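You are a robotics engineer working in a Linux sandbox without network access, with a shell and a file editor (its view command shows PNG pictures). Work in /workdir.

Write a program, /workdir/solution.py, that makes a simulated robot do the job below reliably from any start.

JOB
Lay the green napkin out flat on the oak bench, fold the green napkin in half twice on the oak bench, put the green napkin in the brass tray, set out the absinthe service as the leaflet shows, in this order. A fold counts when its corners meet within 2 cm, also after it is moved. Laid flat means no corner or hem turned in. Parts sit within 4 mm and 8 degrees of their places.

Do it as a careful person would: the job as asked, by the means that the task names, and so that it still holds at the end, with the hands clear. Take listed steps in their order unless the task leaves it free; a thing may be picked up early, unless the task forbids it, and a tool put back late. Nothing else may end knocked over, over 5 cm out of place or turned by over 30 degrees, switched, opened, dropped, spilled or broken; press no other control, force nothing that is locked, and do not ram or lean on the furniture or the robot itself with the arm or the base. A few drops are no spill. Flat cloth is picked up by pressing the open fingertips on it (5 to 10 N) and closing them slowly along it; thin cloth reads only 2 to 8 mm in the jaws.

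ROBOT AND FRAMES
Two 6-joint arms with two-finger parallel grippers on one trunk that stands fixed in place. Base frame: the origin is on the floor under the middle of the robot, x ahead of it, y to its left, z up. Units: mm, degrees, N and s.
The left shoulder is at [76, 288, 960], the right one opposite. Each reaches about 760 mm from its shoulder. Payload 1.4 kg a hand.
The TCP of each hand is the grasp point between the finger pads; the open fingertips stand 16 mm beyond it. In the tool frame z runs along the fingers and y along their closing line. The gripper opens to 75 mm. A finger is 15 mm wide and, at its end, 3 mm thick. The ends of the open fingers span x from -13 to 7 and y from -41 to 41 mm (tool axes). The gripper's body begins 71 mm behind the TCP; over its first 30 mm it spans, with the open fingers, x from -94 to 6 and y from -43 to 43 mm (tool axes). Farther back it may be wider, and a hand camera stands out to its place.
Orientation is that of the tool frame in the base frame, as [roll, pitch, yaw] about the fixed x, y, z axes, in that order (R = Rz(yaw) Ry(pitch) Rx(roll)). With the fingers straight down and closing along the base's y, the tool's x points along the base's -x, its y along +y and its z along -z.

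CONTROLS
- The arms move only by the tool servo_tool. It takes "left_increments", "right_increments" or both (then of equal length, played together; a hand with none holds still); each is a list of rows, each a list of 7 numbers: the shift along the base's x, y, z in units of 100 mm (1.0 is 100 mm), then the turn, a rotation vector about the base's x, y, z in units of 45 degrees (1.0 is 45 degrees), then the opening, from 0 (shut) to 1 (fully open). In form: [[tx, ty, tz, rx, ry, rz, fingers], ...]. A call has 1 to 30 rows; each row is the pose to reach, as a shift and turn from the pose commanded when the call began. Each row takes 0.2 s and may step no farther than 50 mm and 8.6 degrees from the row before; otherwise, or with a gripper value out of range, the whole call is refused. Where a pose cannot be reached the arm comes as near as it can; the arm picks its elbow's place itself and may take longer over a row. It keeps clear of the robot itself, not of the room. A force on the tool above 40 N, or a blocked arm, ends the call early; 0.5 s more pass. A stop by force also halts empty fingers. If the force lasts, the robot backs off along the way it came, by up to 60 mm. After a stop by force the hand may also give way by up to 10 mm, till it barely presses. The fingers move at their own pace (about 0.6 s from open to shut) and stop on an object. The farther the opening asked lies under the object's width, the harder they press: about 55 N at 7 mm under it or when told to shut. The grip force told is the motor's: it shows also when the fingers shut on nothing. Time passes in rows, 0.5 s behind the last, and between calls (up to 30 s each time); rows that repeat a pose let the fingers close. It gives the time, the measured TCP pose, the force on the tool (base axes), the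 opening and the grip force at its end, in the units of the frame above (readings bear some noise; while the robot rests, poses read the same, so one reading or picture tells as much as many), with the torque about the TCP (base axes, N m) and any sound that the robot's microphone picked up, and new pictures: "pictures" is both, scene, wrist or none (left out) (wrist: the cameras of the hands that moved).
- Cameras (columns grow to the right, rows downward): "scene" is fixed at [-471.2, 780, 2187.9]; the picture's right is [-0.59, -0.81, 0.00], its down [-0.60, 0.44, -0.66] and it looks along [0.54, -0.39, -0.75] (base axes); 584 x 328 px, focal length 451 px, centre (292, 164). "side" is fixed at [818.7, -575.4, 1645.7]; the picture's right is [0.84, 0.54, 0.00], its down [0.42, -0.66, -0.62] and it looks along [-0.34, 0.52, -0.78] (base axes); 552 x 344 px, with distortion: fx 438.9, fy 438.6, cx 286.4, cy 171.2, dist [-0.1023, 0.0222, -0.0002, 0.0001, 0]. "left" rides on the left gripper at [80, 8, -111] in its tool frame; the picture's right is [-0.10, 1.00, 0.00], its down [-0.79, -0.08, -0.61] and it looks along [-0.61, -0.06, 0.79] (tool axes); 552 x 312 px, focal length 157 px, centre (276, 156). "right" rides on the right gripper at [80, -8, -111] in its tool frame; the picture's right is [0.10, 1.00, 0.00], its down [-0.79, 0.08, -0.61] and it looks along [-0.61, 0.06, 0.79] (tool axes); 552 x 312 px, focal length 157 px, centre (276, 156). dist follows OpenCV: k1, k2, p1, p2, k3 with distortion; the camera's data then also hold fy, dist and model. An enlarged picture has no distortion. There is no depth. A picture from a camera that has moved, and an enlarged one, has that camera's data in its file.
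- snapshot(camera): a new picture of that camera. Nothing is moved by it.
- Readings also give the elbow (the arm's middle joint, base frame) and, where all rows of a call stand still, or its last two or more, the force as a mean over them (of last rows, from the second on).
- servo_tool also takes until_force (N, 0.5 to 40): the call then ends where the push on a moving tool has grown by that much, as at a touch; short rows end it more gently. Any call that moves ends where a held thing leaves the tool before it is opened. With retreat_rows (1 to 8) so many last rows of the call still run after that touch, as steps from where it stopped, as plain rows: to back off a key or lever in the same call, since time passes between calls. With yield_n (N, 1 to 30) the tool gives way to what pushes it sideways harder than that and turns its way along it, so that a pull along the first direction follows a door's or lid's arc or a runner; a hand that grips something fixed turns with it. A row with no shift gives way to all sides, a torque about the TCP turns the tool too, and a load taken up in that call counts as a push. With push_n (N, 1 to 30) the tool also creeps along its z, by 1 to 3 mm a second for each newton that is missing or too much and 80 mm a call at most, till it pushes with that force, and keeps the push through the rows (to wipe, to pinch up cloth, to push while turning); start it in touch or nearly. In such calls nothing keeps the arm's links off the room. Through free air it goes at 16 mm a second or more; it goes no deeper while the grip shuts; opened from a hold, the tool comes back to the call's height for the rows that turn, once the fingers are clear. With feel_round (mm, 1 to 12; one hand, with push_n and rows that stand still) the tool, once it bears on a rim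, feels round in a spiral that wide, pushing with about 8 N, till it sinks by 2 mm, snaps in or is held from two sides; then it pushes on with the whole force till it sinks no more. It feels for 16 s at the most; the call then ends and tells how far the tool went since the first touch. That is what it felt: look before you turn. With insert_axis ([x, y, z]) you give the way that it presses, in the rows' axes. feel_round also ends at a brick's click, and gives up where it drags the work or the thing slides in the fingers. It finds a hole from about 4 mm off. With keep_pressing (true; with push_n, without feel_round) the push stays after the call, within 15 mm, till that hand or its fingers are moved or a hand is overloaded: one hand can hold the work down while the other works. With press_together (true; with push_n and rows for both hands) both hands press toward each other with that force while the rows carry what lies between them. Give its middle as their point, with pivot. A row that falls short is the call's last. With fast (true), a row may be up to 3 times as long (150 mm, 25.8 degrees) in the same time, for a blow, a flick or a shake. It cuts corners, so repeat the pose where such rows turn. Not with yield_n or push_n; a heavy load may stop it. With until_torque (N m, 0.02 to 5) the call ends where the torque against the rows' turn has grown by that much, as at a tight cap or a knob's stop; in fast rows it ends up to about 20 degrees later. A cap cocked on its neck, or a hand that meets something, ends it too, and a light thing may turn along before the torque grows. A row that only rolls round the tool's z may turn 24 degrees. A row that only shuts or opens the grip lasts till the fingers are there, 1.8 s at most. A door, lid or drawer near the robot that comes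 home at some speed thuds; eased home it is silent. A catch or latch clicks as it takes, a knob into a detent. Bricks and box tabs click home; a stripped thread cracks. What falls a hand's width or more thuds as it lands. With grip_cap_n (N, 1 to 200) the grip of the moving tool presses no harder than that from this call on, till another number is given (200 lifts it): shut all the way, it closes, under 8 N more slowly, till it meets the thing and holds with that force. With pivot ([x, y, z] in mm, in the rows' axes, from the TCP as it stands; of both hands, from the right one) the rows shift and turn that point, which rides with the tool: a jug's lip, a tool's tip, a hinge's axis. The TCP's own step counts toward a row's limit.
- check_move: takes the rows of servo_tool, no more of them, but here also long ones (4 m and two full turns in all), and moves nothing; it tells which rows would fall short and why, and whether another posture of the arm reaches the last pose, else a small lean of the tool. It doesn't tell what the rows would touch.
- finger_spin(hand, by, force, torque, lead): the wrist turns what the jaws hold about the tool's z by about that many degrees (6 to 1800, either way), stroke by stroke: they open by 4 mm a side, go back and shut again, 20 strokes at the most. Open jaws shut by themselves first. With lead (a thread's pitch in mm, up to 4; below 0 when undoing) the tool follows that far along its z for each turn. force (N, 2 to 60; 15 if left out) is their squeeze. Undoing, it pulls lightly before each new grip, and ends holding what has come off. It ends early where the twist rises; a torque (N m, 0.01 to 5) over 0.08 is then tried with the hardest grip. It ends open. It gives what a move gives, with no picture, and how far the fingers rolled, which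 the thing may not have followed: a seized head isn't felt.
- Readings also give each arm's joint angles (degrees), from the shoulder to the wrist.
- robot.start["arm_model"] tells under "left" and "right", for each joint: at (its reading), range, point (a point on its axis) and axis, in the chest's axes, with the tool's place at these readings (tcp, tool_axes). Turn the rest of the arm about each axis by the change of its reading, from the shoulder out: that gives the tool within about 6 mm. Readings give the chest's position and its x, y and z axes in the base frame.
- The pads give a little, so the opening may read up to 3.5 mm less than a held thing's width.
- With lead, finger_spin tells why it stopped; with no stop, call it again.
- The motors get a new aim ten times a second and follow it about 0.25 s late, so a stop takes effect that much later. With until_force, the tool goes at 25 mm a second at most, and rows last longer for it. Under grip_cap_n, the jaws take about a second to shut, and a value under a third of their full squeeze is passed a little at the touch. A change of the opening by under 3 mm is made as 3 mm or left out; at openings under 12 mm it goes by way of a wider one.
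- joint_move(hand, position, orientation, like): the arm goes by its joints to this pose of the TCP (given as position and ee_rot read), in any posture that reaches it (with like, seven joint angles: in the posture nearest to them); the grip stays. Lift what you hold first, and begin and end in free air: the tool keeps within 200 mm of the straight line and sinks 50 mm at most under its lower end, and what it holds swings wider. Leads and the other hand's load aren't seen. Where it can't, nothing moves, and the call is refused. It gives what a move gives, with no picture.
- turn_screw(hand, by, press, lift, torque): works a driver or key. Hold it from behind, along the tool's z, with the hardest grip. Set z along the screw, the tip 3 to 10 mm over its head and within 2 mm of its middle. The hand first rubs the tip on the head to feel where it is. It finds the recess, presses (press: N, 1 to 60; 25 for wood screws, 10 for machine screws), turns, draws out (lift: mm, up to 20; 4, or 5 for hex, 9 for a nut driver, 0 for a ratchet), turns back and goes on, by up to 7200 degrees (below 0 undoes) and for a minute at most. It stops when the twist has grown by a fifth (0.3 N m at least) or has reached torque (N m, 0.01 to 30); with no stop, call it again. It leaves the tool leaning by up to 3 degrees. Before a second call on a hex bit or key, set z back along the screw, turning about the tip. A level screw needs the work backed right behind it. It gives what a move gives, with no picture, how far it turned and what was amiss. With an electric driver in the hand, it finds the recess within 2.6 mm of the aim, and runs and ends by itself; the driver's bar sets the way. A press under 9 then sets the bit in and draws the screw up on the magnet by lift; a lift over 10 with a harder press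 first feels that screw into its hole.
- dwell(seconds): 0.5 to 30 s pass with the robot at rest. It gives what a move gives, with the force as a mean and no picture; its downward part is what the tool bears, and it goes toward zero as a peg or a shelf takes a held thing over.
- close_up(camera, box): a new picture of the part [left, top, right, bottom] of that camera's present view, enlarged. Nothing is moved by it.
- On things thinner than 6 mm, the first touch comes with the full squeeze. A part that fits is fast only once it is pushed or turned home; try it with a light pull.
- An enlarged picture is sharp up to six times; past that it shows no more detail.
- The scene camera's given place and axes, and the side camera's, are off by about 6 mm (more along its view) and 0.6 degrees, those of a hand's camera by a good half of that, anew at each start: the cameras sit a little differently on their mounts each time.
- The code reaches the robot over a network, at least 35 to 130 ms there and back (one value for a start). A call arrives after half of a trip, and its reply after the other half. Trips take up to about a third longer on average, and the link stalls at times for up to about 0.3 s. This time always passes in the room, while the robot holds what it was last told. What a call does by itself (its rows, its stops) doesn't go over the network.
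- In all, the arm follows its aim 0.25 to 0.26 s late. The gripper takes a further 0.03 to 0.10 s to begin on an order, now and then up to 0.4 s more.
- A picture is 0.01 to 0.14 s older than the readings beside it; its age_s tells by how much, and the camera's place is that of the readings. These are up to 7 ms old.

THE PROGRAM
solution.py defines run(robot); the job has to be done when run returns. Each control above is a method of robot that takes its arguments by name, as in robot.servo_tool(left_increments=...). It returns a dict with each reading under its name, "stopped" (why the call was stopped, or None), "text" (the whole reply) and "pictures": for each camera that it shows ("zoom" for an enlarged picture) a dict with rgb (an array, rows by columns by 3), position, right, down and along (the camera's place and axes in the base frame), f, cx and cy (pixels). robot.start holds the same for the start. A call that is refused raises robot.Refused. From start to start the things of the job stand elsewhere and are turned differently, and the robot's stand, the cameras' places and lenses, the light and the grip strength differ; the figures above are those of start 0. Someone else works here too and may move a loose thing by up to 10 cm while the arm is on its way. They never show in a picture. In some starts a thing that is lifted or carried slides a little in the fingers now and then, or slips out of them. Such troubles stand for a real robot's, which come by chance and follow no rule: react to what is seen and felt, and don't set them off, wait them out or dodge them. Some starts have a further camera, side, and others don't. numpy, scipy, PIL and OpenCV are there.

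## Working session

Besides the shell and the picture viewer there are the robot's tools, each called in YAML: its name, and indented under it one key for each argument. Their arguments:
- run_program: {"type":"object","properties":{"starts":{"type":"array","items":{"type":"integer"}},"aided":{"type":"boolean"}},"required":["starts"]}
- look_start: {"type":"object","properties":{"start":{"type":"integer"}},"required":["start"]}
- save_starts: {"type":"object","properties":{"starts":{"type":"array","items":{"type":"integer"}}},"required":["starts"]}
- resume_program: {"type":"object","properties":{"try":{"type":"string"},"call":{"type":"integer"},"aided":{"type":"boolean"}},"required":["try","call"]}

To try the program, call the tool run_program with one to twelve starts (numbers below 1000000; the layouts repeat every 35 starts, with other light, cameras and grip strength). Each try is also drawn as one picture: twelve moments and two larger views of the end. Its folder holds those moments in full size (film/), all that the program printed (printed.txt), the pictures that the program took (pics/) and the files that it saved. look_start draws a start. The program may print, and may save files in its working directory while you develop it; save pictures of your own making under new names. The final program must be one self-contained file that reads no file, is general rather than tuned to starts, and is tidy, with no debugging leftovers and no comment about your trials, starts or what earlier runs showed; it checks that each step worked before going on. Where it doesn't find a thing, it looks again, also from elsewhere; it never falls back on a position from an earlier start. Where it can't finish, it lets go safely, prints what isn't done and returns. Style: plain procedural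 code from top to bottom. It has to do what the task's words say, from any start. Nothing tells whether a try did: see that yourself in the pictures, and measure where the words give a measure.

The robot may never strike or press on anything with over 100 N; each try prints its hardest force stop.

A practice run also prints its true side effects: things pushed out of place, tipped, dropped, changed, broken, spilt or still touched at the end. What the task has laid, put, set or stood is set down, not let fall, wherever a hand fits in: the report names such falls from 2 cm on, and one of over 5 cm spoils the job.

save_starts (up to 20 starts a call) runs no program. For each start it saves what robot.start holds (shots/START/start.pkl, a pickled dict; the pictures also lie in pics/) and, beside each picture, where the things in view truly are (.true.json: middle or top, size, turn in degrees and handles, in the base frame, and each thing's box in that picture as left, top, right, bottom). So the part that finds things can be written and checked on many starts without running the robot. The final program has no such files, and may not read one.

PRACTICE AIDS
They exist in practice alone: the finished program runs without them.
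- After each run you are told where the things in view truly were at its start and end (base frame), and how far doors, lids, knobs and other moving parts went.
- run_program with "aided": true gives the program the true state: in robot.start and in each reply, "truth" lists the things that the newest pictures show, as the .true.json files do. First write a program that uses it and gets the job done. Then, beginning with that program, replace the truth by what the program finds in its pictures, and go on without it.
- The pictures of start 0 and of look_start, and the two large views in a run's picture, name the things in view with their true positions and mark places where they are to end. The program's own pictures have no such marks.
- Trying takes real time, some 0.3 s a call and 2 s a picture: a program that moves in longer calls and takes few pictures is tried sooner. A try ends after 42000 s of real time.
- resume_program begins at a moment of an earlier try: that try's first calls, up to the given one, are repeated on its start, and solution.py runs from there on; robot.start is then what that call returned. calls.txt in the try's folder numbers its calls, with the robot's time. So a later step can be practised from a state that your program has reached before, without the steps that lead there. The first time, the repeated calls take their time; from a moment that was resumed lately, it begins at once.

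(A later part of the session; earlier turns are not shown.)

```bash
cd /workdir/dev; cat src/20_cam.py src/22_scene.py src/25_see_cloth.py
```

```text
# ---------------------------------------------------------------- cameras

def camera_axes(picture):
    return turn(turn_of(np.stack([picture["right"], picture["down"], picture["along"]], 1)))


def camera_pose(hand, q, mount_error):
    place, axes = forward(hand, q)
    shift, spin = ARM[hand]["mount"]
    return place + (axes @ (shift + mount_error[..., :3])[..., None])[..., 0], axes @ turn(mount_error[..., 3:]) @ spin


def view_of(hand, picture):
    """A picture of a hand's camera, taken at rest, with its true pose."""
    arm, other = ARM[hand], other_hand(hand)
    return update_view(dict(hand=hand, q=true_joints(hand) - arm["offset"], play=np.zeros(6), rgb=picture["rgb"], f=picture["f"],
                            opening=arm["opening"], centre=np.array([picture["cx"], picture["cy"]]) - 0.5, other=balls(other, *tool(other))))


def look(hand, points=None):
    """A picture from a hand, enlarged to just show these points if some are given."""
    robot = JOB["robot"]
    if points is None:
        return view_of(hand, robot.snapshot(camera=hand)["pictures"][hand])
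    f, size = ARM[hand]["lens"]
    place, axes = camera_pose(hand, true_joints(hand), ARM[hand]["mount_error"])
    pixels = project(dict(place=place, axes=axes, f=f, centre=size / 2), points)
    half = np.clip(np.ptp(pixels, axis=0) / 2, size / 12, size / 2)
    middle = np.clip((pixels.min(0) + pixels.max(0)) / 2, half, size - half)
    return view_of(hand, robot.close_up(camera=hand, box=[*(middle - half).tolist(), *(middle + half).tolist()])["pictures"]["zoom"])


def project(view, points):
    local = (np.asarray(points, float) - view["place"]) @ view["axes"]
    return view["centre"] + view["f"] * local[..., :2] / np.maximum(local[..., 2:], 1.0)


def rays(view, pixels):
    flat = (np.asarray(pixels, float) - view["centre"]) / view["f"]
    return unit(np.concatenate([flat, np.ones_like(flat[..., :1])], -1)) @ view["axes"].T


def on_level(view, pixels, z):
    """Where the rays of these pixels meet the level z."""
    ray = rays(view, pixels)
    return view["place"] + ray * (z - view["place"][2]) / np.minimum(ray[..., 2:], -1e-3)


def sample(image, pixels, outside=0):
    """The image's values at pixel places, of any shape."""
    flat = np.clip(pixels, -10, 4000).reshape(-1, 2).astype(np.float32)
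    padded = np.concatenate([flat, np.zeros((-len(flat) % 512, 2), np.float32)]).reshape(-1, 512, 2)
    values = cv2.remap(image, padded, None, cv2.INTER_LINEAR, borderValue=(outside,) * 4)
    return values.reshape(-1, *image.shape[2:])[:len(flat)].reshape(*pixels.shape[:-1], *image.shape[2:])


def hidden(view):
    """The mask of the pixels that the camera's own gripper or the other arm covers."""
    place, axes = view["tool"]
    mask = np.zeros(view["rgb"].shape[:2], np.uint8)
    half = view["opening"] / 2
    solids = [[(x, y, z) for x in (-96, 8) for y in (-50, 50) for z in (-60, -112)],
              [(x, y, z) for x in (-80, -8) for y in (-36, 36) for z in (-100, -160)]]
    for side in (-1, 1):
        solids.append([(x, side * (half + y), z) for xs, ys, z in (((-16, 10), (-3, 6), 19), ((-90, 8), (-3, 30), -55), ((-90, 8), (-3, 30), -72))
                       for x in xs for y in ys])
    for solid in solids:
        pixels = np.clip(project(view, place + np.array(solid, float) @ axes.T), -3000, 3000)
        cv2.fillConvexPoly(mask, cv2.convexHull(pixels.round().astype(np.int32)), 1)
    for ball in view.get("other", []):
        ray = ball[:3] - view["place"]
        if ray @ view["axes"][:, 2] > ball[3]:
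            rim = ball[:3] + 1.1 * ball[3] * unit(np.cross(ray, along(np.arange(0, 360, 30)) @ view["axes"].T))
            cv2.fillConvexPoly(mask, np.clip(project(view, rim), -3000, 3000).round().astype(np.int32), 1)
    return mask > 0


# ---------------------------------------------------------------- calibration

CALIBRATION_POSES = [(12, 24, 78, 78, 60, 31), (10, 2, 105, 62, 58, 25), (-7, -7, 97, 81, 58, -30), (10, 24, 87, 45, 60, -95),
                     (-9, -7, 83, 80, 60, -110), (28, -34, 108, 63, 89, -99), (42, -13, 132, 52, 118, -98), (30, 24, 82, 76, 115, -60),
                     (38, 3, 101, 60, 120, 29), (28, 40, 62, 70, 115, 45), (-15, 35, 70, 80, 60, 108), (9, -9, 125, 40, 70, 72)]


def level_grid(low, high, cell, z):
    """Points of a level, indexed [x, y]."""
    x, y = np.meshgrid(np.arange(low[0], high[0], cell), np.arange(low[1], high[1], cell), indexing="ij")
    return np.stack([x, y, np.full_like(x, z)], -1)


def seen(view, points):
    """Which of these points lie in the picture, and not behind the hand."""
    if "clear" not in view:
        view["clear"] = (~hidden(view)).astype(np.uint8) * 255
    return (sample(view["clear"], project(view, points)) > 250) & ((points - view["place"]) @ view["axes"][:, 2] > 10)


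def blur(image, sigma, weight=None):
    if weight is None:
        return cv2.GaussianBlur(image.astype(np.float32), (0, 0), sigma)
    total = np.maximum(blur(weight, sigma), 1e-4)
    if image.ndim == 3:
        weight, total = weight[..., None], total[..., None]
    return blur(image * weight, sigma) / total


def grain(view, grid):
    """The bench as seen from straight above with only its fine pattern left, and where that holds."""
    colour = sample(view["rgb"].astype(np.float32), project(view, grid))
    valid = seen(view, grid) & (length(grid - view["place"]) < 2.6 * (view["place"][2] - BENCH))
    light = np.log(colour.sum(2) + 30)
    fine = blur(light, 0.9, valid) - blur(light, 6, valid)
    return fine / np.sqrt(blur(fine ** 2, 8, valid) + 0.006 ** 2) * valid, ndimage.binary_erosion(valid, iterations=5)


def match_features(views, grid):
    """Points that two views share, found from far off: the views' numbers and the points in each."""
    sift, found, pairs = cv2.SIFT_create(nfeatures=1500, contrastThreshold=0.03, edgeThreshold=20), [], []
    for view in views:
        fine, valid = grain(view, grid)
        image = np.clip(128 + 45 * fine, 0, 255).astype(np.uint8)
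        points = list({point.pt: point for point in sift.detect(image, valid.astype(np.uint8)) if point.size > 3}.values())
        for point in points:
            point.angle = 0
        points, marks = sift.compute(image, points)
        found.append((sample(grid.astype(np.float32), np.array([point.pt for point in points])), np.sqrt(marks / marks.sum(1, keepdims=True)))
                     if len(points) > 1 else None)
    for i, j in zip(*np.triu_indices(len(views), 1)):
        if found[i] is None or found[j] is None:
            continue
        likeness = found[i][1] @ found[j][1].T * (cdist(found[i][0], found[j][0]) < 110)
        best = likeness.argmax(1)
        second, top = np.partition(likeness, -2, axis=1)[:, -2:].T
        good = (1 - top < 0.7 * (1 - second)) & (top > 0.85) & (likeness.argmax(0)[best] == np.arange(len(best)))
        one, other = found[i][0][good], found[j][0][best[good]]
        if len(one) >= 10:
            _, agree = cv2.estimateAffine2D(one[:, :2].copy(), other[:, :2].copy(), ransacReprojThreshold=5)
            if agree is not None and agree.sum() >= 8:
                pairs += [(i, j, *a, *b) for a, b in zip(one[agree[:, 0] > 0], other[agree[:, 0] > 0])]
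    return np.array(pairs).reshape(-1, 8)


def pose_equations(views, points, sightings, noise, relief):
    """The normal equations for small shifts and turns of the views, and how the points follow their solution.

    A sighting is a point's number, a view's number, the place at which it was seen and a 2 x 2 weight.
    Most points lie within `relief` of the bench.
    """
    point, shot, seen_at, weights = sightings
    place = np.array([view["place"] for view in views])[shot]

    def misses(change):
        ray, start = (seen_at - place) @ turn(change[3:]).T, place + change[:3]
        return np.einsum("nij,nj->ni", weights, (start + ray / ray[:, 2:] * (points[point, 2:] - start[:, 2:]) - points[point])[:, :2])

    miss, share = misses(np.zeros(6)), min(0.6, 60 / len(point) ** 0.5)
    trust = share * noise / (noise ** 2 + (miss ** 2).sum(1))[:, None, None]
    by_view = np.stack([(misses(change) - miss) / 0.01 for change in 0.01 * np.eye(6)] + [miss], 2) * trust
    slant = (seen_at - place)[:, :2] / (seen_at - place)[:, 2:]
    by_point = weights @ np.concatenate([np.tile(-np.eye(2), (len(point), 1, 1)), slant[:, :, None]], 2) * trust
    own, mixed = np.tile(1e-6 * np.eye(3), (len(points), 1, 1)), by_point.transpose(0, 2, 1) @ by_view
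    np.add.at(own, point, by_point.transpose(0, 2, 1) @ by_point)
    shared, normal = np.zeros((len(points), 3, 6 * len(views) + 1)), np.zeros((6 * len(views) + 1,) * 2)
    for k in range(len(views)):
        columns, mine = np.r_[6 * k:6 * k + 6, -1], shot == k
        normal[np.ix_(columns, columns)] += np.einsum("nij,nik->jk", by_view[mine], by_view[mine])
        shared[np.ix_(point[mine], range(3), columns)] += mixed[mine]
    height = points[:, 2] - BENCH
    pull = (share * relief / (relief ** 2 + height ** 2)) ** 2
    own[:, 2, 2] += pull
    shared[:, 2, -1] += pull * height
    following = np.linalg.inv(own) @ shared
    return (normal - shared.reshape(-1, len(normal)).T @ following.reshape(-1, len(normal)))[:-1], following, length(miss)


def fit_arms(views, points, sight, noise, relief):
    """One step of fitting joint offsets, camera mounts and the points to the sightings. Returns their misses."""
    normal, following, misses = pose_equations(views, points, sight, noise, relief)
    effect = np.zeros((6 * len(views), 24 + 6 * len(views)))
    for k, view in enumerate(views):
        arm, first = ARM[view["hand"]], 12 * list(SIDE).index(view["hand"])
        places, axes = camera_pose(view["hand"], view["q"] + view["play"] + arm["offset"] + 0.01 * np.eye(12, 6),
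                                   arm["mount_error"] + 0.01 * np.eye(12, 6, -6))
        slope = np.c_[places - view["place"], turn_of(axes @ view["axes"].T)].T / 0.01
        effect[6 * k:6 * k + 6, np.r_[first:first + 12, 24 + 6 * k:30 + 6 * k]] = np.c_[slope, slope[:, :6]]
    x = np.concatenate([np.r_[ARM[hand]["offset"], ARM[hand]["mount_error"]] for hand in SIDE] + [view["play"] for view in views])
    spread = np.r_[np.tile([1.0] * 3 + [2.0] * 3 + [3.0] * 3 + [0.25] * 3, 2), [0.05] * 6 * len(views)]
    step = -np.linalg.solve(effect.T @ normal[:, :-1] @ effect + np.diag(spread ** -2), effect.T @ normal[:, -1] + x / spread ** 2)
    points -= np.clip(following @ np.r_[effect @ step, 1], -4 * noise, 4 * noise)
    parts = (x + step).reshape(-1, 6)
    for k, hand in enumerate(SIDE):
        ARM[hand]["offset"], ARM[hand]["mount_error"] = parts[2 * k:2 * k + 2]
    for view, view["play"] in zip(views, parts[4:]):
        update_view(view)
    return misses


def match_patches(views, points, cell, size=17):
    """Sightings of the level patches round these points: where each view shows the pattern that they have in common."""
    square = level_grid([-cell * (size - 1) / 2] * 2, [cell * size / 2] * 2, cell, 0)
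    patches, valid = np.zeros((len(views), len(points), size, size), np.float32), np.zeros((len(views), len(points)), bool)
    for k, view in enumerate(views):
        near = length(points - view["place"]) < 2.3 * (view["place"][2] - BENCH)
        valid[k] = near & seen(view, points[:, None, None] + 1.3 * square[::size // 2, ::size // 2]).all((1, 2))
        light, coarse = np.log(view["rgb"].sum(2) + 30.0), cell * view["f"] / (view["place"][2] - BENCH)
        fine = blur(light, 0.5 * coarse) - blur(light, 3.5 * coarse, view["clear"] / 255)
        if valid[k].any():
            patches[k, valid[k]] = sample(fine, project(view, points[valid[k], None, None] + square))
    patches -= patches.mean((2, 3), keepdims=True)
    patches /= patches.std((2, 3), keepdims=True) + 0.002
    common = patches.sum(0) / np.maximum(valid.sum(0), 1)[:, None, None]
    shot, point = np.nonzero(valid & (valid.sum(0) > 3))
    own, others = patches[shot, point], common[point] + (common[point] - patches[shot, point]) / (valid.sum(0)[point, None, None] - 1)
    own_slope, slope = (np.stack(np.gradient(part, cell, axis=(1, 2)), 1).reshape(len(point), 2, -1) for part in (own, others))
    strength, axes = np.linalg.eigh((lambda m: m + m.transpose(0, 2, 1))(own_slope @ slope.transpose(0, 2, 1)) / 2 / size ** 2)
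    strength, change = np.maximum(strength, 1e-6), (common[point] - own).reshape(len(point), -1)
    shift = np.einsum("nij,nj->ni", axes, np.einsum("nji,njk,nk->ni", axes, slope, change) / size ** 2 / (strength + 0.002 / cell ** 2))
    left_over = (change - np.einsum("ni,nik->nk", shift, slope)).var(1)
    good = (left_over < 0.45) & (length(shift) < 2.5 * cell)
    weights = np.sqrt(strength / (strength + (0.1 * left_over[:, None] + 0.01) / cell ** 2))[:, :, None] * axes.transpose(0, 2, 1)
    return point[good], shot[good], (points[point] + np.c_[shift, 0 * point])[good], weights[good]


def fit_calibration(views):
    """Returns the share of the sightings of the bench that agree within a millimetre."""
    grid = level_grid((130, -520), (950, 760), 2.0, BENCH)
    for noises in ([30, 20, 12, 8, 5, 3, 3], [5, 3, 2]):
        pairs = match_features(views, grid)
        pairs = pairs[::1 + len(pairs) // 3000]
        if len(pairs) < 40:
            return 0
        points, shots = (pairs[:, 2:5] + pairs[:, 5:]) / 2, pairs[:, :2].T.ravel().astype(int)
        pixels = np.array([project(views[k], point) for k, point in zip(shots, np.r_[pairs[:, 2:5], pairs[:, 5:]])])
        for noise in noises:
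            seen_at = np.zeros((len(shots), 3))
            for k, view in enumerate(views):
                seen_at[shots == k] = on_level(view, pixels[shots == k], BENCH)
            fit_arms(views, points, (np.tile(np.arange(len(pairs)), 2), shots, seen_at, np.tile(np.eye(2), (len(shots), 1, 1))), noise, 20)
    points = grid[::15, ::15].reshape(-1, 3).copy()
    for cell in (4, 4, 3, 3, 2, 2, 2, 1.5, 1.5, 1.5):
        misses = fit_arms(views, points, match_patches(views, points, cell), cell / 3, cell / 2)
    return (misses < 1).mean()


def update_view(view):
    """Gives a view the pose that the present calibration tells."""
    arm = ARM[view["hand"]]
    q = view["q"] + view["play"] + arm["offset"]
    view["tool"], (view["place"], view["axes"]) = forward(view["hand"], q), camera_pose(view["hand"], q, arm["mount_error"])
    return view


def calibrate():
    """Looks round with both hands and finds how their true poses differ from the readings."""
    views = []
    for right, left in zip(CALIBRATION_POSES, np.roll(CALIBRATION_POSES, -6, axis=0)):
        swing({"right": forward("right", right), "left": forward("left", left)}, grip=FULL_OPENING)
        views += [look(hand) for hand in SIDE]
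    fit = fit_calibration(views)
    for hand in SIDE:
        ARM[hand]["aim"] = tool(hand)
    return views, fit


# ---------------------------------------------------------------- seeing the bench

TRAY, BOARD, PLANK = (250.0, 250.0), (270.0, 330.0), (230.0, 80.0)
TRAY_RIM, BOARD_TOP, PLANK_TOP = 757.0, 744.0, 771.0


def tones(rgb):
    """Lightness, greenness and blueness, each on a scale of logarithms."""
    red, green, blue = np.moveaxis(np.log(rgb + 6.0), -1, 0)
    return np.stack([green, green - red, blue - green], -1)


def level_tones(views, grid):
    """The middling tones that these views show on a level, counted from those of the bench; NaN where none sees it."""
    stack = np.array([np.where((seen(view, grid) & (length(grid - view["place"]) < 2.2 * (view["place"][2] - BENCH)))[..., None],
                               tones(sample(view["rgb"].astype(np.float32), project(view, grid))) - JOB["bench"][view["hand"]], np.nan) for view in views])
    count = np.isfinite(stack).sum(0)
    return np.take_along_axis(np.sort(stack, 0), np.maximum(count - 1, 0)[None] // 2, 0)[0]


def learn_bench(views):
    """Notes the tones in which each hand's camera shows the bench."""
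    grid = level_grid((280, -150), (680, 350), 8, BENCH)
    JOB["bench"] = {hand: np.median(np.concatenate([tones(sample(view["rgb"], project(view, grid)))[seen(view, grid)]
                                                    for view in views if view["hand"] == hand]), axis=0) for hand in SIDE}


def find_rectangle(evidence, grid, size, yaws, band=12.0):
    """The middle and heading of the rectangle with the most evidence inside its edges and the least outside them, and its score up to 1."""
    cell = grid[1, 0, 0] - grid[0, 0, 0]
    reach = cell * np.ceil((np.hypot(*size) / 2 + band) / cell)
    offsets = level_grid([-reach] * 2, [reach + cell / 2] * 2, cell, 0)
    best = -1, None, None
    for yaw in yaws:
        inside = (np.array(size) / 2 - abs(offsets @ along(np.array([yaw, yaw + 90])).T)).min(-1)
        pattern = (np.clip(inside / cell, -1, 1) * np.clip(1 - abs(inside) / band, 0, 1)).astype(np.float32)
        scores = cv2.filter2D(np.nan_to_num(evidence - 0.5).astype(np.float32), -1, pattern / abs(pattern).sum() * 2, borderType=cv2.BORDER_CONSTANT)
        if scores.max() > best[0]:
            best = scores.max(), grid[np.unravel_index(scores.argmax(), scores.shape)], yaw
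    return best[1], best[2], best[0]


def pin_rectangle(views, evidence, size, z, low, high, yaws):
    """Finds a rectangle coarsely on this part of a level, then finely. `evidence` tells from tones how much they look like it."""
    grid = level_grid(low, high, 4.0, z)
    middle, yaw, _ = find_rectangle(evidence(level_tones(views, grid)), grid, size, yaws, 24)
    grid = level_grid(middle - np.hypot(*size) / 2 - 25, middle + np.hypot(*size) / 2 + 25, 1.5, z)
    return find_rectangle(evidence(level_tones(views, grid)), grid, size, yaw + np.arange(-4, 4.1, 0.5), 9)


def ramp(value, low, high):
    return np.clip((value - low) / (high - low), 0, 1)


def find_tray(views):
    return pin_rectangle(views, lambda t: ramp(t[..., 2], -0.25, -0.55), TRAY, TRAY_RIM, (100, 0), (720, 850), range(0, 90, 4))


def find_board(views):
    return pin_rectangle(views, lambda t: ramp(t[..., 1] + 0.25 * t[..., 0], 0.05, 0.15), BOARD, BOARD_TOP, (100, -620), (720, 50), range(60, 121, 4))


def find_plank(views):
    return pin_rectangle(views, lambda t: ramp(t[..., 0], -0.3, -0.7) * (t[..., 0] > -1.6) * ramp(t[..., 1], 0.12, 0.05), PLANK, PLANK_TOP,
                         (150, -620), (720, 50), range(0, 180, 4))


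def front_edge(views):
    """How far ahead the bench begins."""
    grid = level_grid((60, -100), (330, 300), 2.0, BENCH)
    dark = np.median(np.nan_to_num(level_tones(views, grid)[..., 0], nan=-1), axis=1) < -0.6
    return grid[np.nonzero(dark)[0].max(initial=0), 0, 0] + 1


def pale_posts(views):
    """Posts on the grey and white things that stand on the left and far parts of the bench."""
    grid = level_grid((330, 0), (900, 860), 10.0, BENCH + 10)
    tone = level_tones(views, grid)
    pale = ndimage.binary_opening((tone[..., 2] > 0.17) & (tone[..., 1] < 0.5) & (tone[..., 0] > -1.3), np.ones((3, 3)))
    return [(*point[:2], 25, 850) for point in grid[::3, ::3][(ndimage.binary_dilation(pale) & ~ndimage.binary_erosion(pale, iterations=2))[::3, ::3]]]




# ---------------------------------------------------------------- seeing cloth

NAPKIN = 370.0


def shows_cloth(view, points):
    return sample(tones(blur(view["rgb"], 0.7))[..., 1], project(view, points), -1) > JOB["bench"][view["hand"]][1] + 0.33


def signed_distance(mask):
    inside, outside = (cv2.distanceTransform(part.astype(np.uint8), cv2.DIST_L2, 5) for part in (mask, ~mask))
    return np.where(mask, inside - 0.5, 0.5 - outside)


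def outline(views, low=(150, -260), high=(800, 560)):
    """The napkin's outline on the bench, a point to a millimetre, counter-clockwise, and how far the views disagree there.

    Where an edge lies flat they agree; where it is not seen twice the disagreement counts as large.
    """
    grid = level_grid(low, high, 1.0, BENCH + 1)
    green = np.array([ndimage.binary_fill_holes(shows_cloth(view, grid)) for view in views])
    visible = np.array([seen(view, grid) for view in views])
    mask = ndimage.binary_opening((green | ~visible).all(0) & visible.any(0), iterations=2)
    contours, _ = cv2.findContours(mask.astype(np.uint8), cv2.RETR_EXTERNAL, cv2.CHAIN_APPROX_NONE)
    if not contours or max(map(cv2.contourArea, contours)) < 1500:
        return None
    cells = max(contours, key=cv2.contourArea)[:, 0, ::-1]
    cells = cells[::-1] if cv2.contourArea(cells.astype(np.int32), True) < 0 else cells
    points = ndimage.gaussian_filter1d(grid[tuple(cells.T)], 1.5, axis=0, mode="wrap")
    beyond = np.array([signed_distance(g | ~v)[tuple(cells.T)] for g, v in zip(green, visible)])
    counts = np.array([signed_distance(v)[tuple(cells.T)] for v in visible]) > beyond + 2
    gaps = np.where(counts.sum(0) > 1, np.where(counts, beyond, 0).max(0), 30)
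    way = np.r_[0, np.cumsum(length(np.diff(points, axis=0)))]
    table = np.stack([np.interp(np.arange(way[-1]), way, column) for column in np.c_[points, gaps].T], 1)
    return table[:, :3], table[:, 3]


def area(points):
    return cv2.contourArea(points[:, :2].astype(np.float32))


def fit_line(points):
    """The middle of these points, their direction from first to last, and how far they stray from that line."""
    middle = points.mean(0)
    way = np.linalg.svd(points - middle, full_matrices=False)[2][0]
    return middle, way * np.sign(way @ (points[-1] - points[0])), np.cross(way, points - middle)[:, 2].std()


def crossing(one, other):
    (a, u), (b, v) = one[:2], other[:2]
    return a + u * np.cross(b - a, v)[2] / np.cross(u, v)[2]


def flat_corners(shape):
    """The right-angled corners of an outline, the flattest first.

    Each has its tip, the heading of its bisector, the lengths for which its hems run straight and flat, and a fault that is small for a true corner.
    """
    points, gaps = shape
    count = len(points)
    before, after = unit(points - np.roll(points, 25, 0)), unit(np.roll(points, -25, 0) - points)
    bend = np.degrees(np.arctan2(np.cross(before, after)[:, 2], (before * after).sum(1)))
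    corners = []
    for k in np.nonzero((bend > 45) & (bend == ndimage.maximum_filter1d(bend, 51, mode="wrap")))[0]:
        sides = [(k + way * np.arange(min(300, count // 2))) % count for way in (1, -1)]
        lines = [fit_line(points[side[10:60]]) for side in sides]
        angle = np.degrees(np.arccos(lines[0][1] @ lines[1][1]))
        if not 50 < angle < 130:
            continue
        tip = crossing(*lines)
        runs = [np.argmax(np.r_[(abs(np.cross(line[1], points[side] - line[0])[:, 2]) > 4 + 0.08 * np.arange(len(side)))[20:] | (gaps[side] > 12)[20:], True]) + 20
                for side, line in zip(sides, lines)]
        raised = [np.median(gaps[side[:60]]) for side in sides]
        fault = abs(angle - 90) / 8 + max(raised) / 2.5 + (lines[0][2] + lines[1][2]) / 2 + length(points[k] - tip) / 8 + max(0, 80 - min(runs)) / 20
        corners.append(dict(tip=tip, inward=heading(lines[0][1] + lines[1][1]), runs=runs, fault=fault, angle=angle, raised=raised))
    return sorted(corners, key=lambda corner: corner["fault"])


def four_corners(shape):
    """The corners of an outline that is nearly a rectangle, counter-clockwise."""
    box = cv2.boxPoints(cv2.minAreaRect(shape[0][:, :2].astype(np.float32)))
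    tips = [corner["tip"] for corner in flat_corners(shape)]
    corners = np.array([at_height(point, BENCH + 1) for point in (box if cv2.contourArea(box, True) > 0 else box[::-1])])
    return np.array([min([tip for tip in tips if length(tip - corner) < 35] or [corner], key=lambda tip: length(tip - corner)) for corner in corners])


def edge_distance(view, point, way, asides, near, far):
    """How far from a point the cloth's straight edge lies that way, judged on lines so far to its left; NaN if it is not seen."""
    steps = np.arange(near, far, 0.5)
    points = at_height(point, BENCH + 1) + np.asarray(asides)[:, None, None] * np.cross(Z, way) + steps[:, None] * way
    green, visible = shows_cloth(view, points), seen(view, points)
    edges = ndimage.binary_erosion(visible, np.ones((1, 9)))[:, 1:] & green[:, :-1] & ~ndimage.binary_closing(green, np.ones((1, 7)))[:, 1:]
    found = edges.any(1)
    if found.sum() < 4:
        return np.nan
    return theilslopes(steps[edges.argmax(1)][found], np.asarray(asides)[found], method="joint")[1]
```

```bash
cd /workdir/dev; cat src/30_cloth.py
```

```text
# ---------------------------------------------------------------- handling cloth

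def stances(plans):
    """Tool axes for each hand, with level fingertips, and their cost.

    A plan is the place on the bench, the headings allowed for the closing line, the best one first, the least lean,
    and a place that the hand is to get to later with the turn about the upright that it will have made there.
    """
    options = {}
    for hand, (place, lines, least, later, spin) in plans.items():
        choices = [(touching(place, axes, 0), axes, abs(lean) / 2 + abs(wrap(line - lines[0], 180)))
                   for line in lines for quarter in (90, -90) for lean in range(-42, 43, 6) if abs(lean) >= least
                   for axes in [pointing(line + quarter, lean)]]
        costs = np.array([cost + strain(hand, *pose, alone=len(plans) > 1) + max(0, abs(yaw_of(hand, pose) + spin - heading(later - SHOULDER[hand])) - 105)
                          for *pose, cost in choices])
        best = np.argsort(costs)[:30]
        options[hand] = [choices[k][1] for k in best], costs[best], np.array([balls(hand, *choices[k][:2]) for k in best])
    if len(options) == 1:
        return {hand: axes[0] for hand, (axes, _, _) in options.items()}, min(costs)
    (one, one_cost, a), (other, other_cost, b) = options.values()
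    a, b = a[:, None, :, None], b[None, :, None]
    room = (length(a[..., :3] - b[..., :3]) - a[..., 3] - b[..., 3]).min((2, 3))
    costs = one_cost[:, None] + other_cost + 3 * np.maximum(0, 15 - room)
    i, j = np.unravel_index(costs.argmin(), costs.shape)
    return dict(zip(options, (one[i], other[j]))), costs[i, j]


def touching(place, axes, opening):
    """The tool's place at which its fingertips, their middle over `place`, meet the bench."""
    tips = np.array([[x, y, 16] for x in (-9, 5) for y in (-opening / 2, opening / 2)]) @ axes.T
    return at_height(place - tips[tips[:, 2] < tips[:, 2].min() + 4].mean(0) * [1, 1, 0], BENCH - tips[:, 2].min())


def set_down(poses, force):
    """Lowers the fingertips from over these poses onto the bench, anew where they land aside, and presses them on it."""
    aims, astray = {hand: place for hand, (place, _) in poses.items()}, list(poses)
    for _ in range(3):
        glide({hand: (aims[hand] + 15 * Z, poses[hand][1]) for hand in astray}, free=False)
        raise_by(astray, -12, 5, free=False)
        misses = {hand: (tool(hand)[0] - poses[hand][0]) * [1, 1, 0] for hand in astray}
        astray = [hand for hand, miss in misses.items() if abs(miss @ poses[hand][1][:, 1]) > 2]
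        if not astray:
            break
        for hand in astray:
            aims[hand] = aims[hand] - 0.7 * misses[hand]
    raise_by(poses, -3, push=-force * Z, free=False)


def work_fingers(ways, opening):
    """Slowly opens or shuts the pressed fingers, while each hand goes its way along the bench. The last 13 mm go in one step."""
    goals = {hand: (ARM[hand]["aim"][0] + way, ARM[hand]["aim"][1]) for hand, way in ways.items()}
    for _ in range(3):
        count = 1 + int(max(abs(ARM[hand]["opening"] - opening) for hand in ways) / 5)
        paths = {hand: [joints(hand, *pose) for pose in line(ARM[hand]["aim"], goals[hand], 35, count)] for hand in ways}
        grips = {hand: np.linspace(ARM[hand]["grip"], opening, count + 1)[1:] for hand in ways}
        reply = send({hand: orders_for(hand, path) for hand, path in paths.items()},
                     {hand: np.where(grip < 13, 13 * (opening > 0), grip) for hand, grip in grips.items()})
        if not reply["stopped"]:
            break
    for hand in ways:
        ARM[hand]["aim"] = goals[hand]


def ruck(poses, force, narrow):
    """Presses the open fingertips on the cloth at these poses, draws it up between them till they are so narrow, and lifts them off it."""
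    set_down(poses, force)
    work_fingers({hand: 0 * Z for hand in poses}, narrow)
    raise_by(poses, 2, push=0 * Z, free=False)
    raise_by(poses, 2, free=False)


def gather(poses, force, narrow=15):
    """Rucks the cloth up and grips it gently at first, then hard."""
    ruck(poses, force, narrow)
    for cap in (6, 20, 200):
        set_fingers(list(poses), 0, grip_cap_n=cap)
    raise_by(poses, 8, free=False)


def pinch(grips, width=50, force=2.5):
    """Pinches up the cloth with one hand or both. A grip is the place between the open fingertips and the tool's axes."""
    poses = {hand: (touching(place, axes, width), axes) for hand, (place, axes) in grips.items()}
    travel({hand: (place + 100 * Z, axes) for hand, (place, axes) in poses.items()}, grip=width)
    for extra in (0, 2):
        gather(poses, force + extra)
        poses = {hand: pose for hand, pose in poses.items() if not holds(hand)}
        if not poses:
            break
        set_fingers(list(poses), width)
    raise_by(grips, 20, free=False)
    return not poses


def fingertips(hand):
    place, axes = tool(hand)
    return place + axes @ [-2, 0, 16]


def span():
    return length(tool("left")[0] - tool("right")[0])


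def holds(hand):
    return 0.5 < ARM[hand]["opening"] < 20 and JOB["reply"][hand + "_gripper_force"] > 20


def course(start, stops):
    """The hands' poses on the way through stops, each giving every hand a place and the axes wished for, and the highest cost on it."""
    wished, poses, worst = start, [start], 0
    for stop in stops:
        count = max(1 + int(max(length(stop[hand][0] - wished[hand][0]) / 80, length(turn_of(stop[hand][1] @ wished[hand][1].T)) / 30)) for hand in stop)
        for wishes in zip(*(line(wished[hand], stop[hand], 0, count) for hand in stop)):
            found, cost = easiest(dict(zip(stop, wishes)), poses[-1])
            poses, worst = poses + [found], max(worst, cost)
        wished = stop
    return poses, worst


def carry(stops, step=30):
    """Takes the hands together through stops, each giving every hand a place and the axes wished for."""
    poses, cost = course({hand: ARM[hand]["aim"] for hand in stops[0]}, stops)
    log('   carry cost', round(cost, 1)) if cost > 10 else None  #dev
    paths = {hand: [] for hand in stops[0]}
    for start, end in zip(poses, poses[1:]):
        count = max(len(line(start[hand], end[hand], step)) for hand in paths)
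        for hand in paths:
            paths[hand] += line(start[hand], end[hand], step, count)
    return follow(paths, free=False)


def facing(hand, way):
    """Upright axes at which the finger on the side of the cloth's body stands towards this heading, as far as the wrist turns."""
    return pointing(np.clip(yaw_of(hand) + wrap(way - 90 * ARM[hand]["inner"] - yaw_of(hand)), -120, 120))


def pair(x, z, apart, way=90):
    """A stop for both hands side by side over the lane, the cloth's body turned so far from straight ahead towards the other hand."""
    return {hand: (np.array([x, JOB["lane"] + side * apart / 2, z]), facing(hand, -side * way)) for hand, side in SIDE.items()}


def stretch(x, z, apart, most=500):
    """Draws the hands apart till the cloth is taut between them. Returns its length there."""
    for apart in np.arange(apart + 25, most + 25, 25):
        carry([pair(x, z, apart, 70)])
        if apart - span() > 10:
            break
    return span()


def take_corners(corners, way=45):
    """Pinches the cloth a little inside flat corners, so that their tips are not creased. Tells whether all are held.

    `way` is as for `pair`, where the cloth will be laid.
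    """
    spots = {hand: corner["tip"] + 44 * along(corner["inward"]) for hand, corner in corners.items()}
    axes, cost = stances({hand: (spots[hand], corner["inward"] + np.array([0, -10, 10]), 0, np.array([400, JOB["lane"] + 150 * SIDE[hand], 0]),
                                 wrap(-way * SIDE[hand] - corner["inward"])) for hand, corner in corners.items()})
    log('   take', round(cost), *[desc(h, at_height(spots[h], 751), axes[h]) for h in axes])  #dev
    for hand, corner in corners.items():
        ARM[hand]["inner"] = np.sign(axes[hand][:, 1] @ along(corner["inward"]))
    return cost < 150 and pinch({hand: (spots[hand], axes[hand]) for hand in corners})


def let_go(places, width=66):
    """Sets the held cloth down at these places and strokes the pinched ridges out flat with the opening fingers."""
    inward = {hand: heading(ARM[hand]["inner"] * ARM[hand]["aim"][1][:, 1]) for hand in places}
    poses = {}
    for hand, place in places.items():
        options = [pointing(inward[hand] - 90 * ARM[hand]["inner"] + spin, lean) for spin in (0, -15, 15, -30, 30) for lean in range(-36, 37, 6)]
        axes = min(options, key=lambda axes: strain(hand, at_height(place, BENCH + 16), axes) + length(turn_of(axes @ ARM[hand]["aim"][1].T)) / 2)
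        poses[hand] = touching(place, axes, 0), axes
    glide({hand: (place + 22 * Z, axes) for hand, (place, axes) in poses.items()}, 20, free=False)
    set_down(poses, 4)
    work_fingers({hand: -ARM[hand]["inner"] * axes[:, 1] * width / 2 for hand, (_, axes) in poses.items()}, width)
    raise_by(places, 2, push=0 * Z, free=False)
    raise_by(places, 90)


def survey(middle, half=200):
    """The napkin's outline, each quarter of this square seen from two sides."""
    views = []
    for hand, side in SIDE.items():
        stand_back(other_hand(hand))
        for ahead in (-1, 1) if half > 170 else (0,):
            views += inspect(hand, square_round(middle + np.array([ahead, side, 0]) * half / 2 * abs(ahead), half * (1 - 0.35 * abs(ahead))), 2, 25, 350)
    return outline(views)


# ---------------------------------------------------------------- spreading the napkin

def find_napkin(middle, half):
    """The napkin's outline; where it reaches beyond the square that is looked at, it is looked at anew."""
    for _ in range(3):
        shape = survey(middle, half)
        if shape is None:
            middle, half = np.array([430, JOB["lane"], BENCH]), 280
            continue
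        low, high = shape[0].min(0), shape[0].max(0)
        if max((middle - low)[:2].max(), (high - middle)[:2].max()) < half + 25:
            break
        middle, half = (low + high) / 2, max(160, (high - low).max() / 2 + 25)
    if shape is None:
        raise Unfinished("the napkin is not to be seen")
    return shape


def lies_flat(shape):
    corners = four_corners(shape)
    short = cdist(corners, shape[0]).min(1)
    sides = length(corners - np.roll(corners, 1, 0))
    log('   flat?', round(area(shape[0]) / NAPKIN ** 2, 3), short.round(), sides.round(), [round(c['fault'], 1) for c in flat_corners(shape)])  #dev
    return area(shape[0]) > 0.94 * NAPKIN ** 2 and short.max() < 13 and abs(sides - NAPKIN).max() < 18


def put_down():
    """Lowers what the hands hold of the napkin onto the middle of the lane and lets go of it."""
    hands = [hand for hand in SIDE if holds(hand)]
    for hand in SIDE.keys() - hands:
        set_fingers(hand, 60)
        raise_by([hand], 50)
        stand_back(hand)
    for z in (900, 790) if hands else ():
        stop = pair(440, z, 260 if len(hands) == 2 else 100)
        carry([{hand: stop[hand] for hand in hands}])
    if hands:
        set_fingers(hands, 60)
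        raise_by(hands, 70)


def lay_out(back):
    """Stretches the napkin between two neighbouring corners and lays it out, trailing to the far side (`back` 1) or the near one (-1)."""
    carry([pair(400, 1000, 240, 70), pair(400, 1130, 240, 70)])
    apart = stretch(400, 1130, 230) - 8
    nap(f'taut {apart:.0f}')  #dev
    if not all(map(holds, SIDE)):
        return put_down()
    start, end = JOB["front"] + np.array([410, 105] if back > 0 else [80, 385])
    carry([pair(start, 1120, apart, 90 - 20 * back), pair(start, 1050, apart, 90 - 20 * back)], 25)
    carry([pair(end, 790, apart, 90 - 45 * back)], 20)
    nap('laid')  #dev
    let_go({hand: ARM[hand]["aim"][0] for hand in SIDE})


def seen_corner(hand, middle, half, fits):
    """The flattest corner of the napkin that this hand sees round there and that fits, or None."""
    shape = outline(inspect(hand, square_round(middle, half)))
    log('   corners', [(c['tip'][:2].round().tolist(), round(c['inward']), round(c['fault'], 1)) for c in flat_corners(shape)] if shape else None)  #dev
    return next((corner for corner in flat_corners(shape) if corner["fault"] < 7 and fits(corner["tip"])), None) if shape else None


def open_heap(shape, side):
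    """Gets two neighbouring corners of the crumpled napkin into the hands, beginning at its end towards the heading `side`. Tells whether it did.

    Hung from anywhere, its lowest point is a corner; stretched between that and the first hold, it is again.
    """
    lane, middle = JOB["lane"], shape[0].mean(0)
    end = shape[0][np.argmax((shape[0] - middle) @ along(side))]
    inward = heading(middle - end)
    tip = next((corner for corner in flat_corners(shape) if corner["fault"] < 4 and length(corner["tip"] - end) < 25), None)
    stand_back("right")
    if tip:
        held = take_corners({"left": tip})
    else:
        place = end + 30 * along(inward)
        axes = stances({"left": (place, inward + np.array([0, 20, -20]), 0, place, 0)})[0]["left"]
        ARM["left"]["inner"] = np.sign(axes[:, 1] @ along(inward))
        held = pinch({"left": (place, axes)}, 60, 4)
    if not held:
        return False
    axes = facing("left", -90)
    carry([{"left": (np.array([x, lane + y, z]), axes)} for x, y, z in ((400, 60, 1000), (380, 0, 1210), (380, -110, 1210))])
    nap('hung')  #dev
    carry([{"left": (np.array([380, lane + y, z]), axes)} for y, z in ((-110, 1195), (240, 880))], 25)
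    nap('dragged'); mark('dragged')  #dev
    corner = holds("left") and seen_corner("right", (380, lane - 20), 130, lambda tip: tip[1] < min(lane + 60, 170))
    if not (corner and take_corners({"right": corner})):
        return False
    carry([pair(380, 1080, 300)])
    apart = stretch(380, 1080, 300) - 15
    nap(f'taut {apart:.0f}')  #dev
    if not all(map(holds, SIDE)):
        return False
    near = JOB["front"] + 105
    carry([pair(near, 1080, apart), pair(near, 1030, apart), pair(near + 250, 790, apart)], 25)
    set_fingers("left", 60)
    raise_by(["left"], 90)
    nap('triangle'); mark('triangle')  #dev
    corner = seen_corner("left", (near + 50, lane), 150, lambda tip: tip[0] < near + 190 and 170 < length(tip - fingertips("right")) < 380)
    return bool(corner) and take_corners({"left": corner}) and holds("right")


def flat_pair(shape):
    """Two neighbouring flat corners for the two hands and the side to which the cloth lies from them, or None."""
    corners = [corner for corner in flat_corners(shape) if corner["fault"] < 4.5]
    for left, right in ((left, right) for left in corners for right in corners):
        hem = left["tip"] - right["tip"]
        back = np.sign(along(left["inward"])[0])
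        if (length(hem) > 270 and abs(heading(hem) - 90) < 40 and abs(wrap(left["inward"] - heading(hem) + 180 - 45 * back)) < 30
                and abs(wrap(right["inward"] - heading(hem) + 45 * back)) < 30):
            return {"left": left, "right": right}, back
    return None


def spread_napkin(middle):
    """Lays the napkin out flat in the lane. Returns its outline."""
    shape = find_napkin(middle, 160)
    for side in (60, 90, 40, 110, 60, 90):
        if lies_flat(shape):
            return shape
        corners, back = flat_pair(shape) or (None, 1)
        log('== pass', side, 'pair' if corners else 'heap', back)  #dev
        if take_corners(corners, 90 - 45 * back) if corners else open_heap(shape, side):
            lay_out(back)
        else:
            put_down()
        corners_(nap('free')); mark('free')  #dev
        shape = find_napkin(np.array([JOB["front"] + 245 - 30 * back, JOB["lane"], BENCH]), 220)
    if not lies_flat(shape):
        raise Unfinished("the napkin does not lie flat")
    return shape
```

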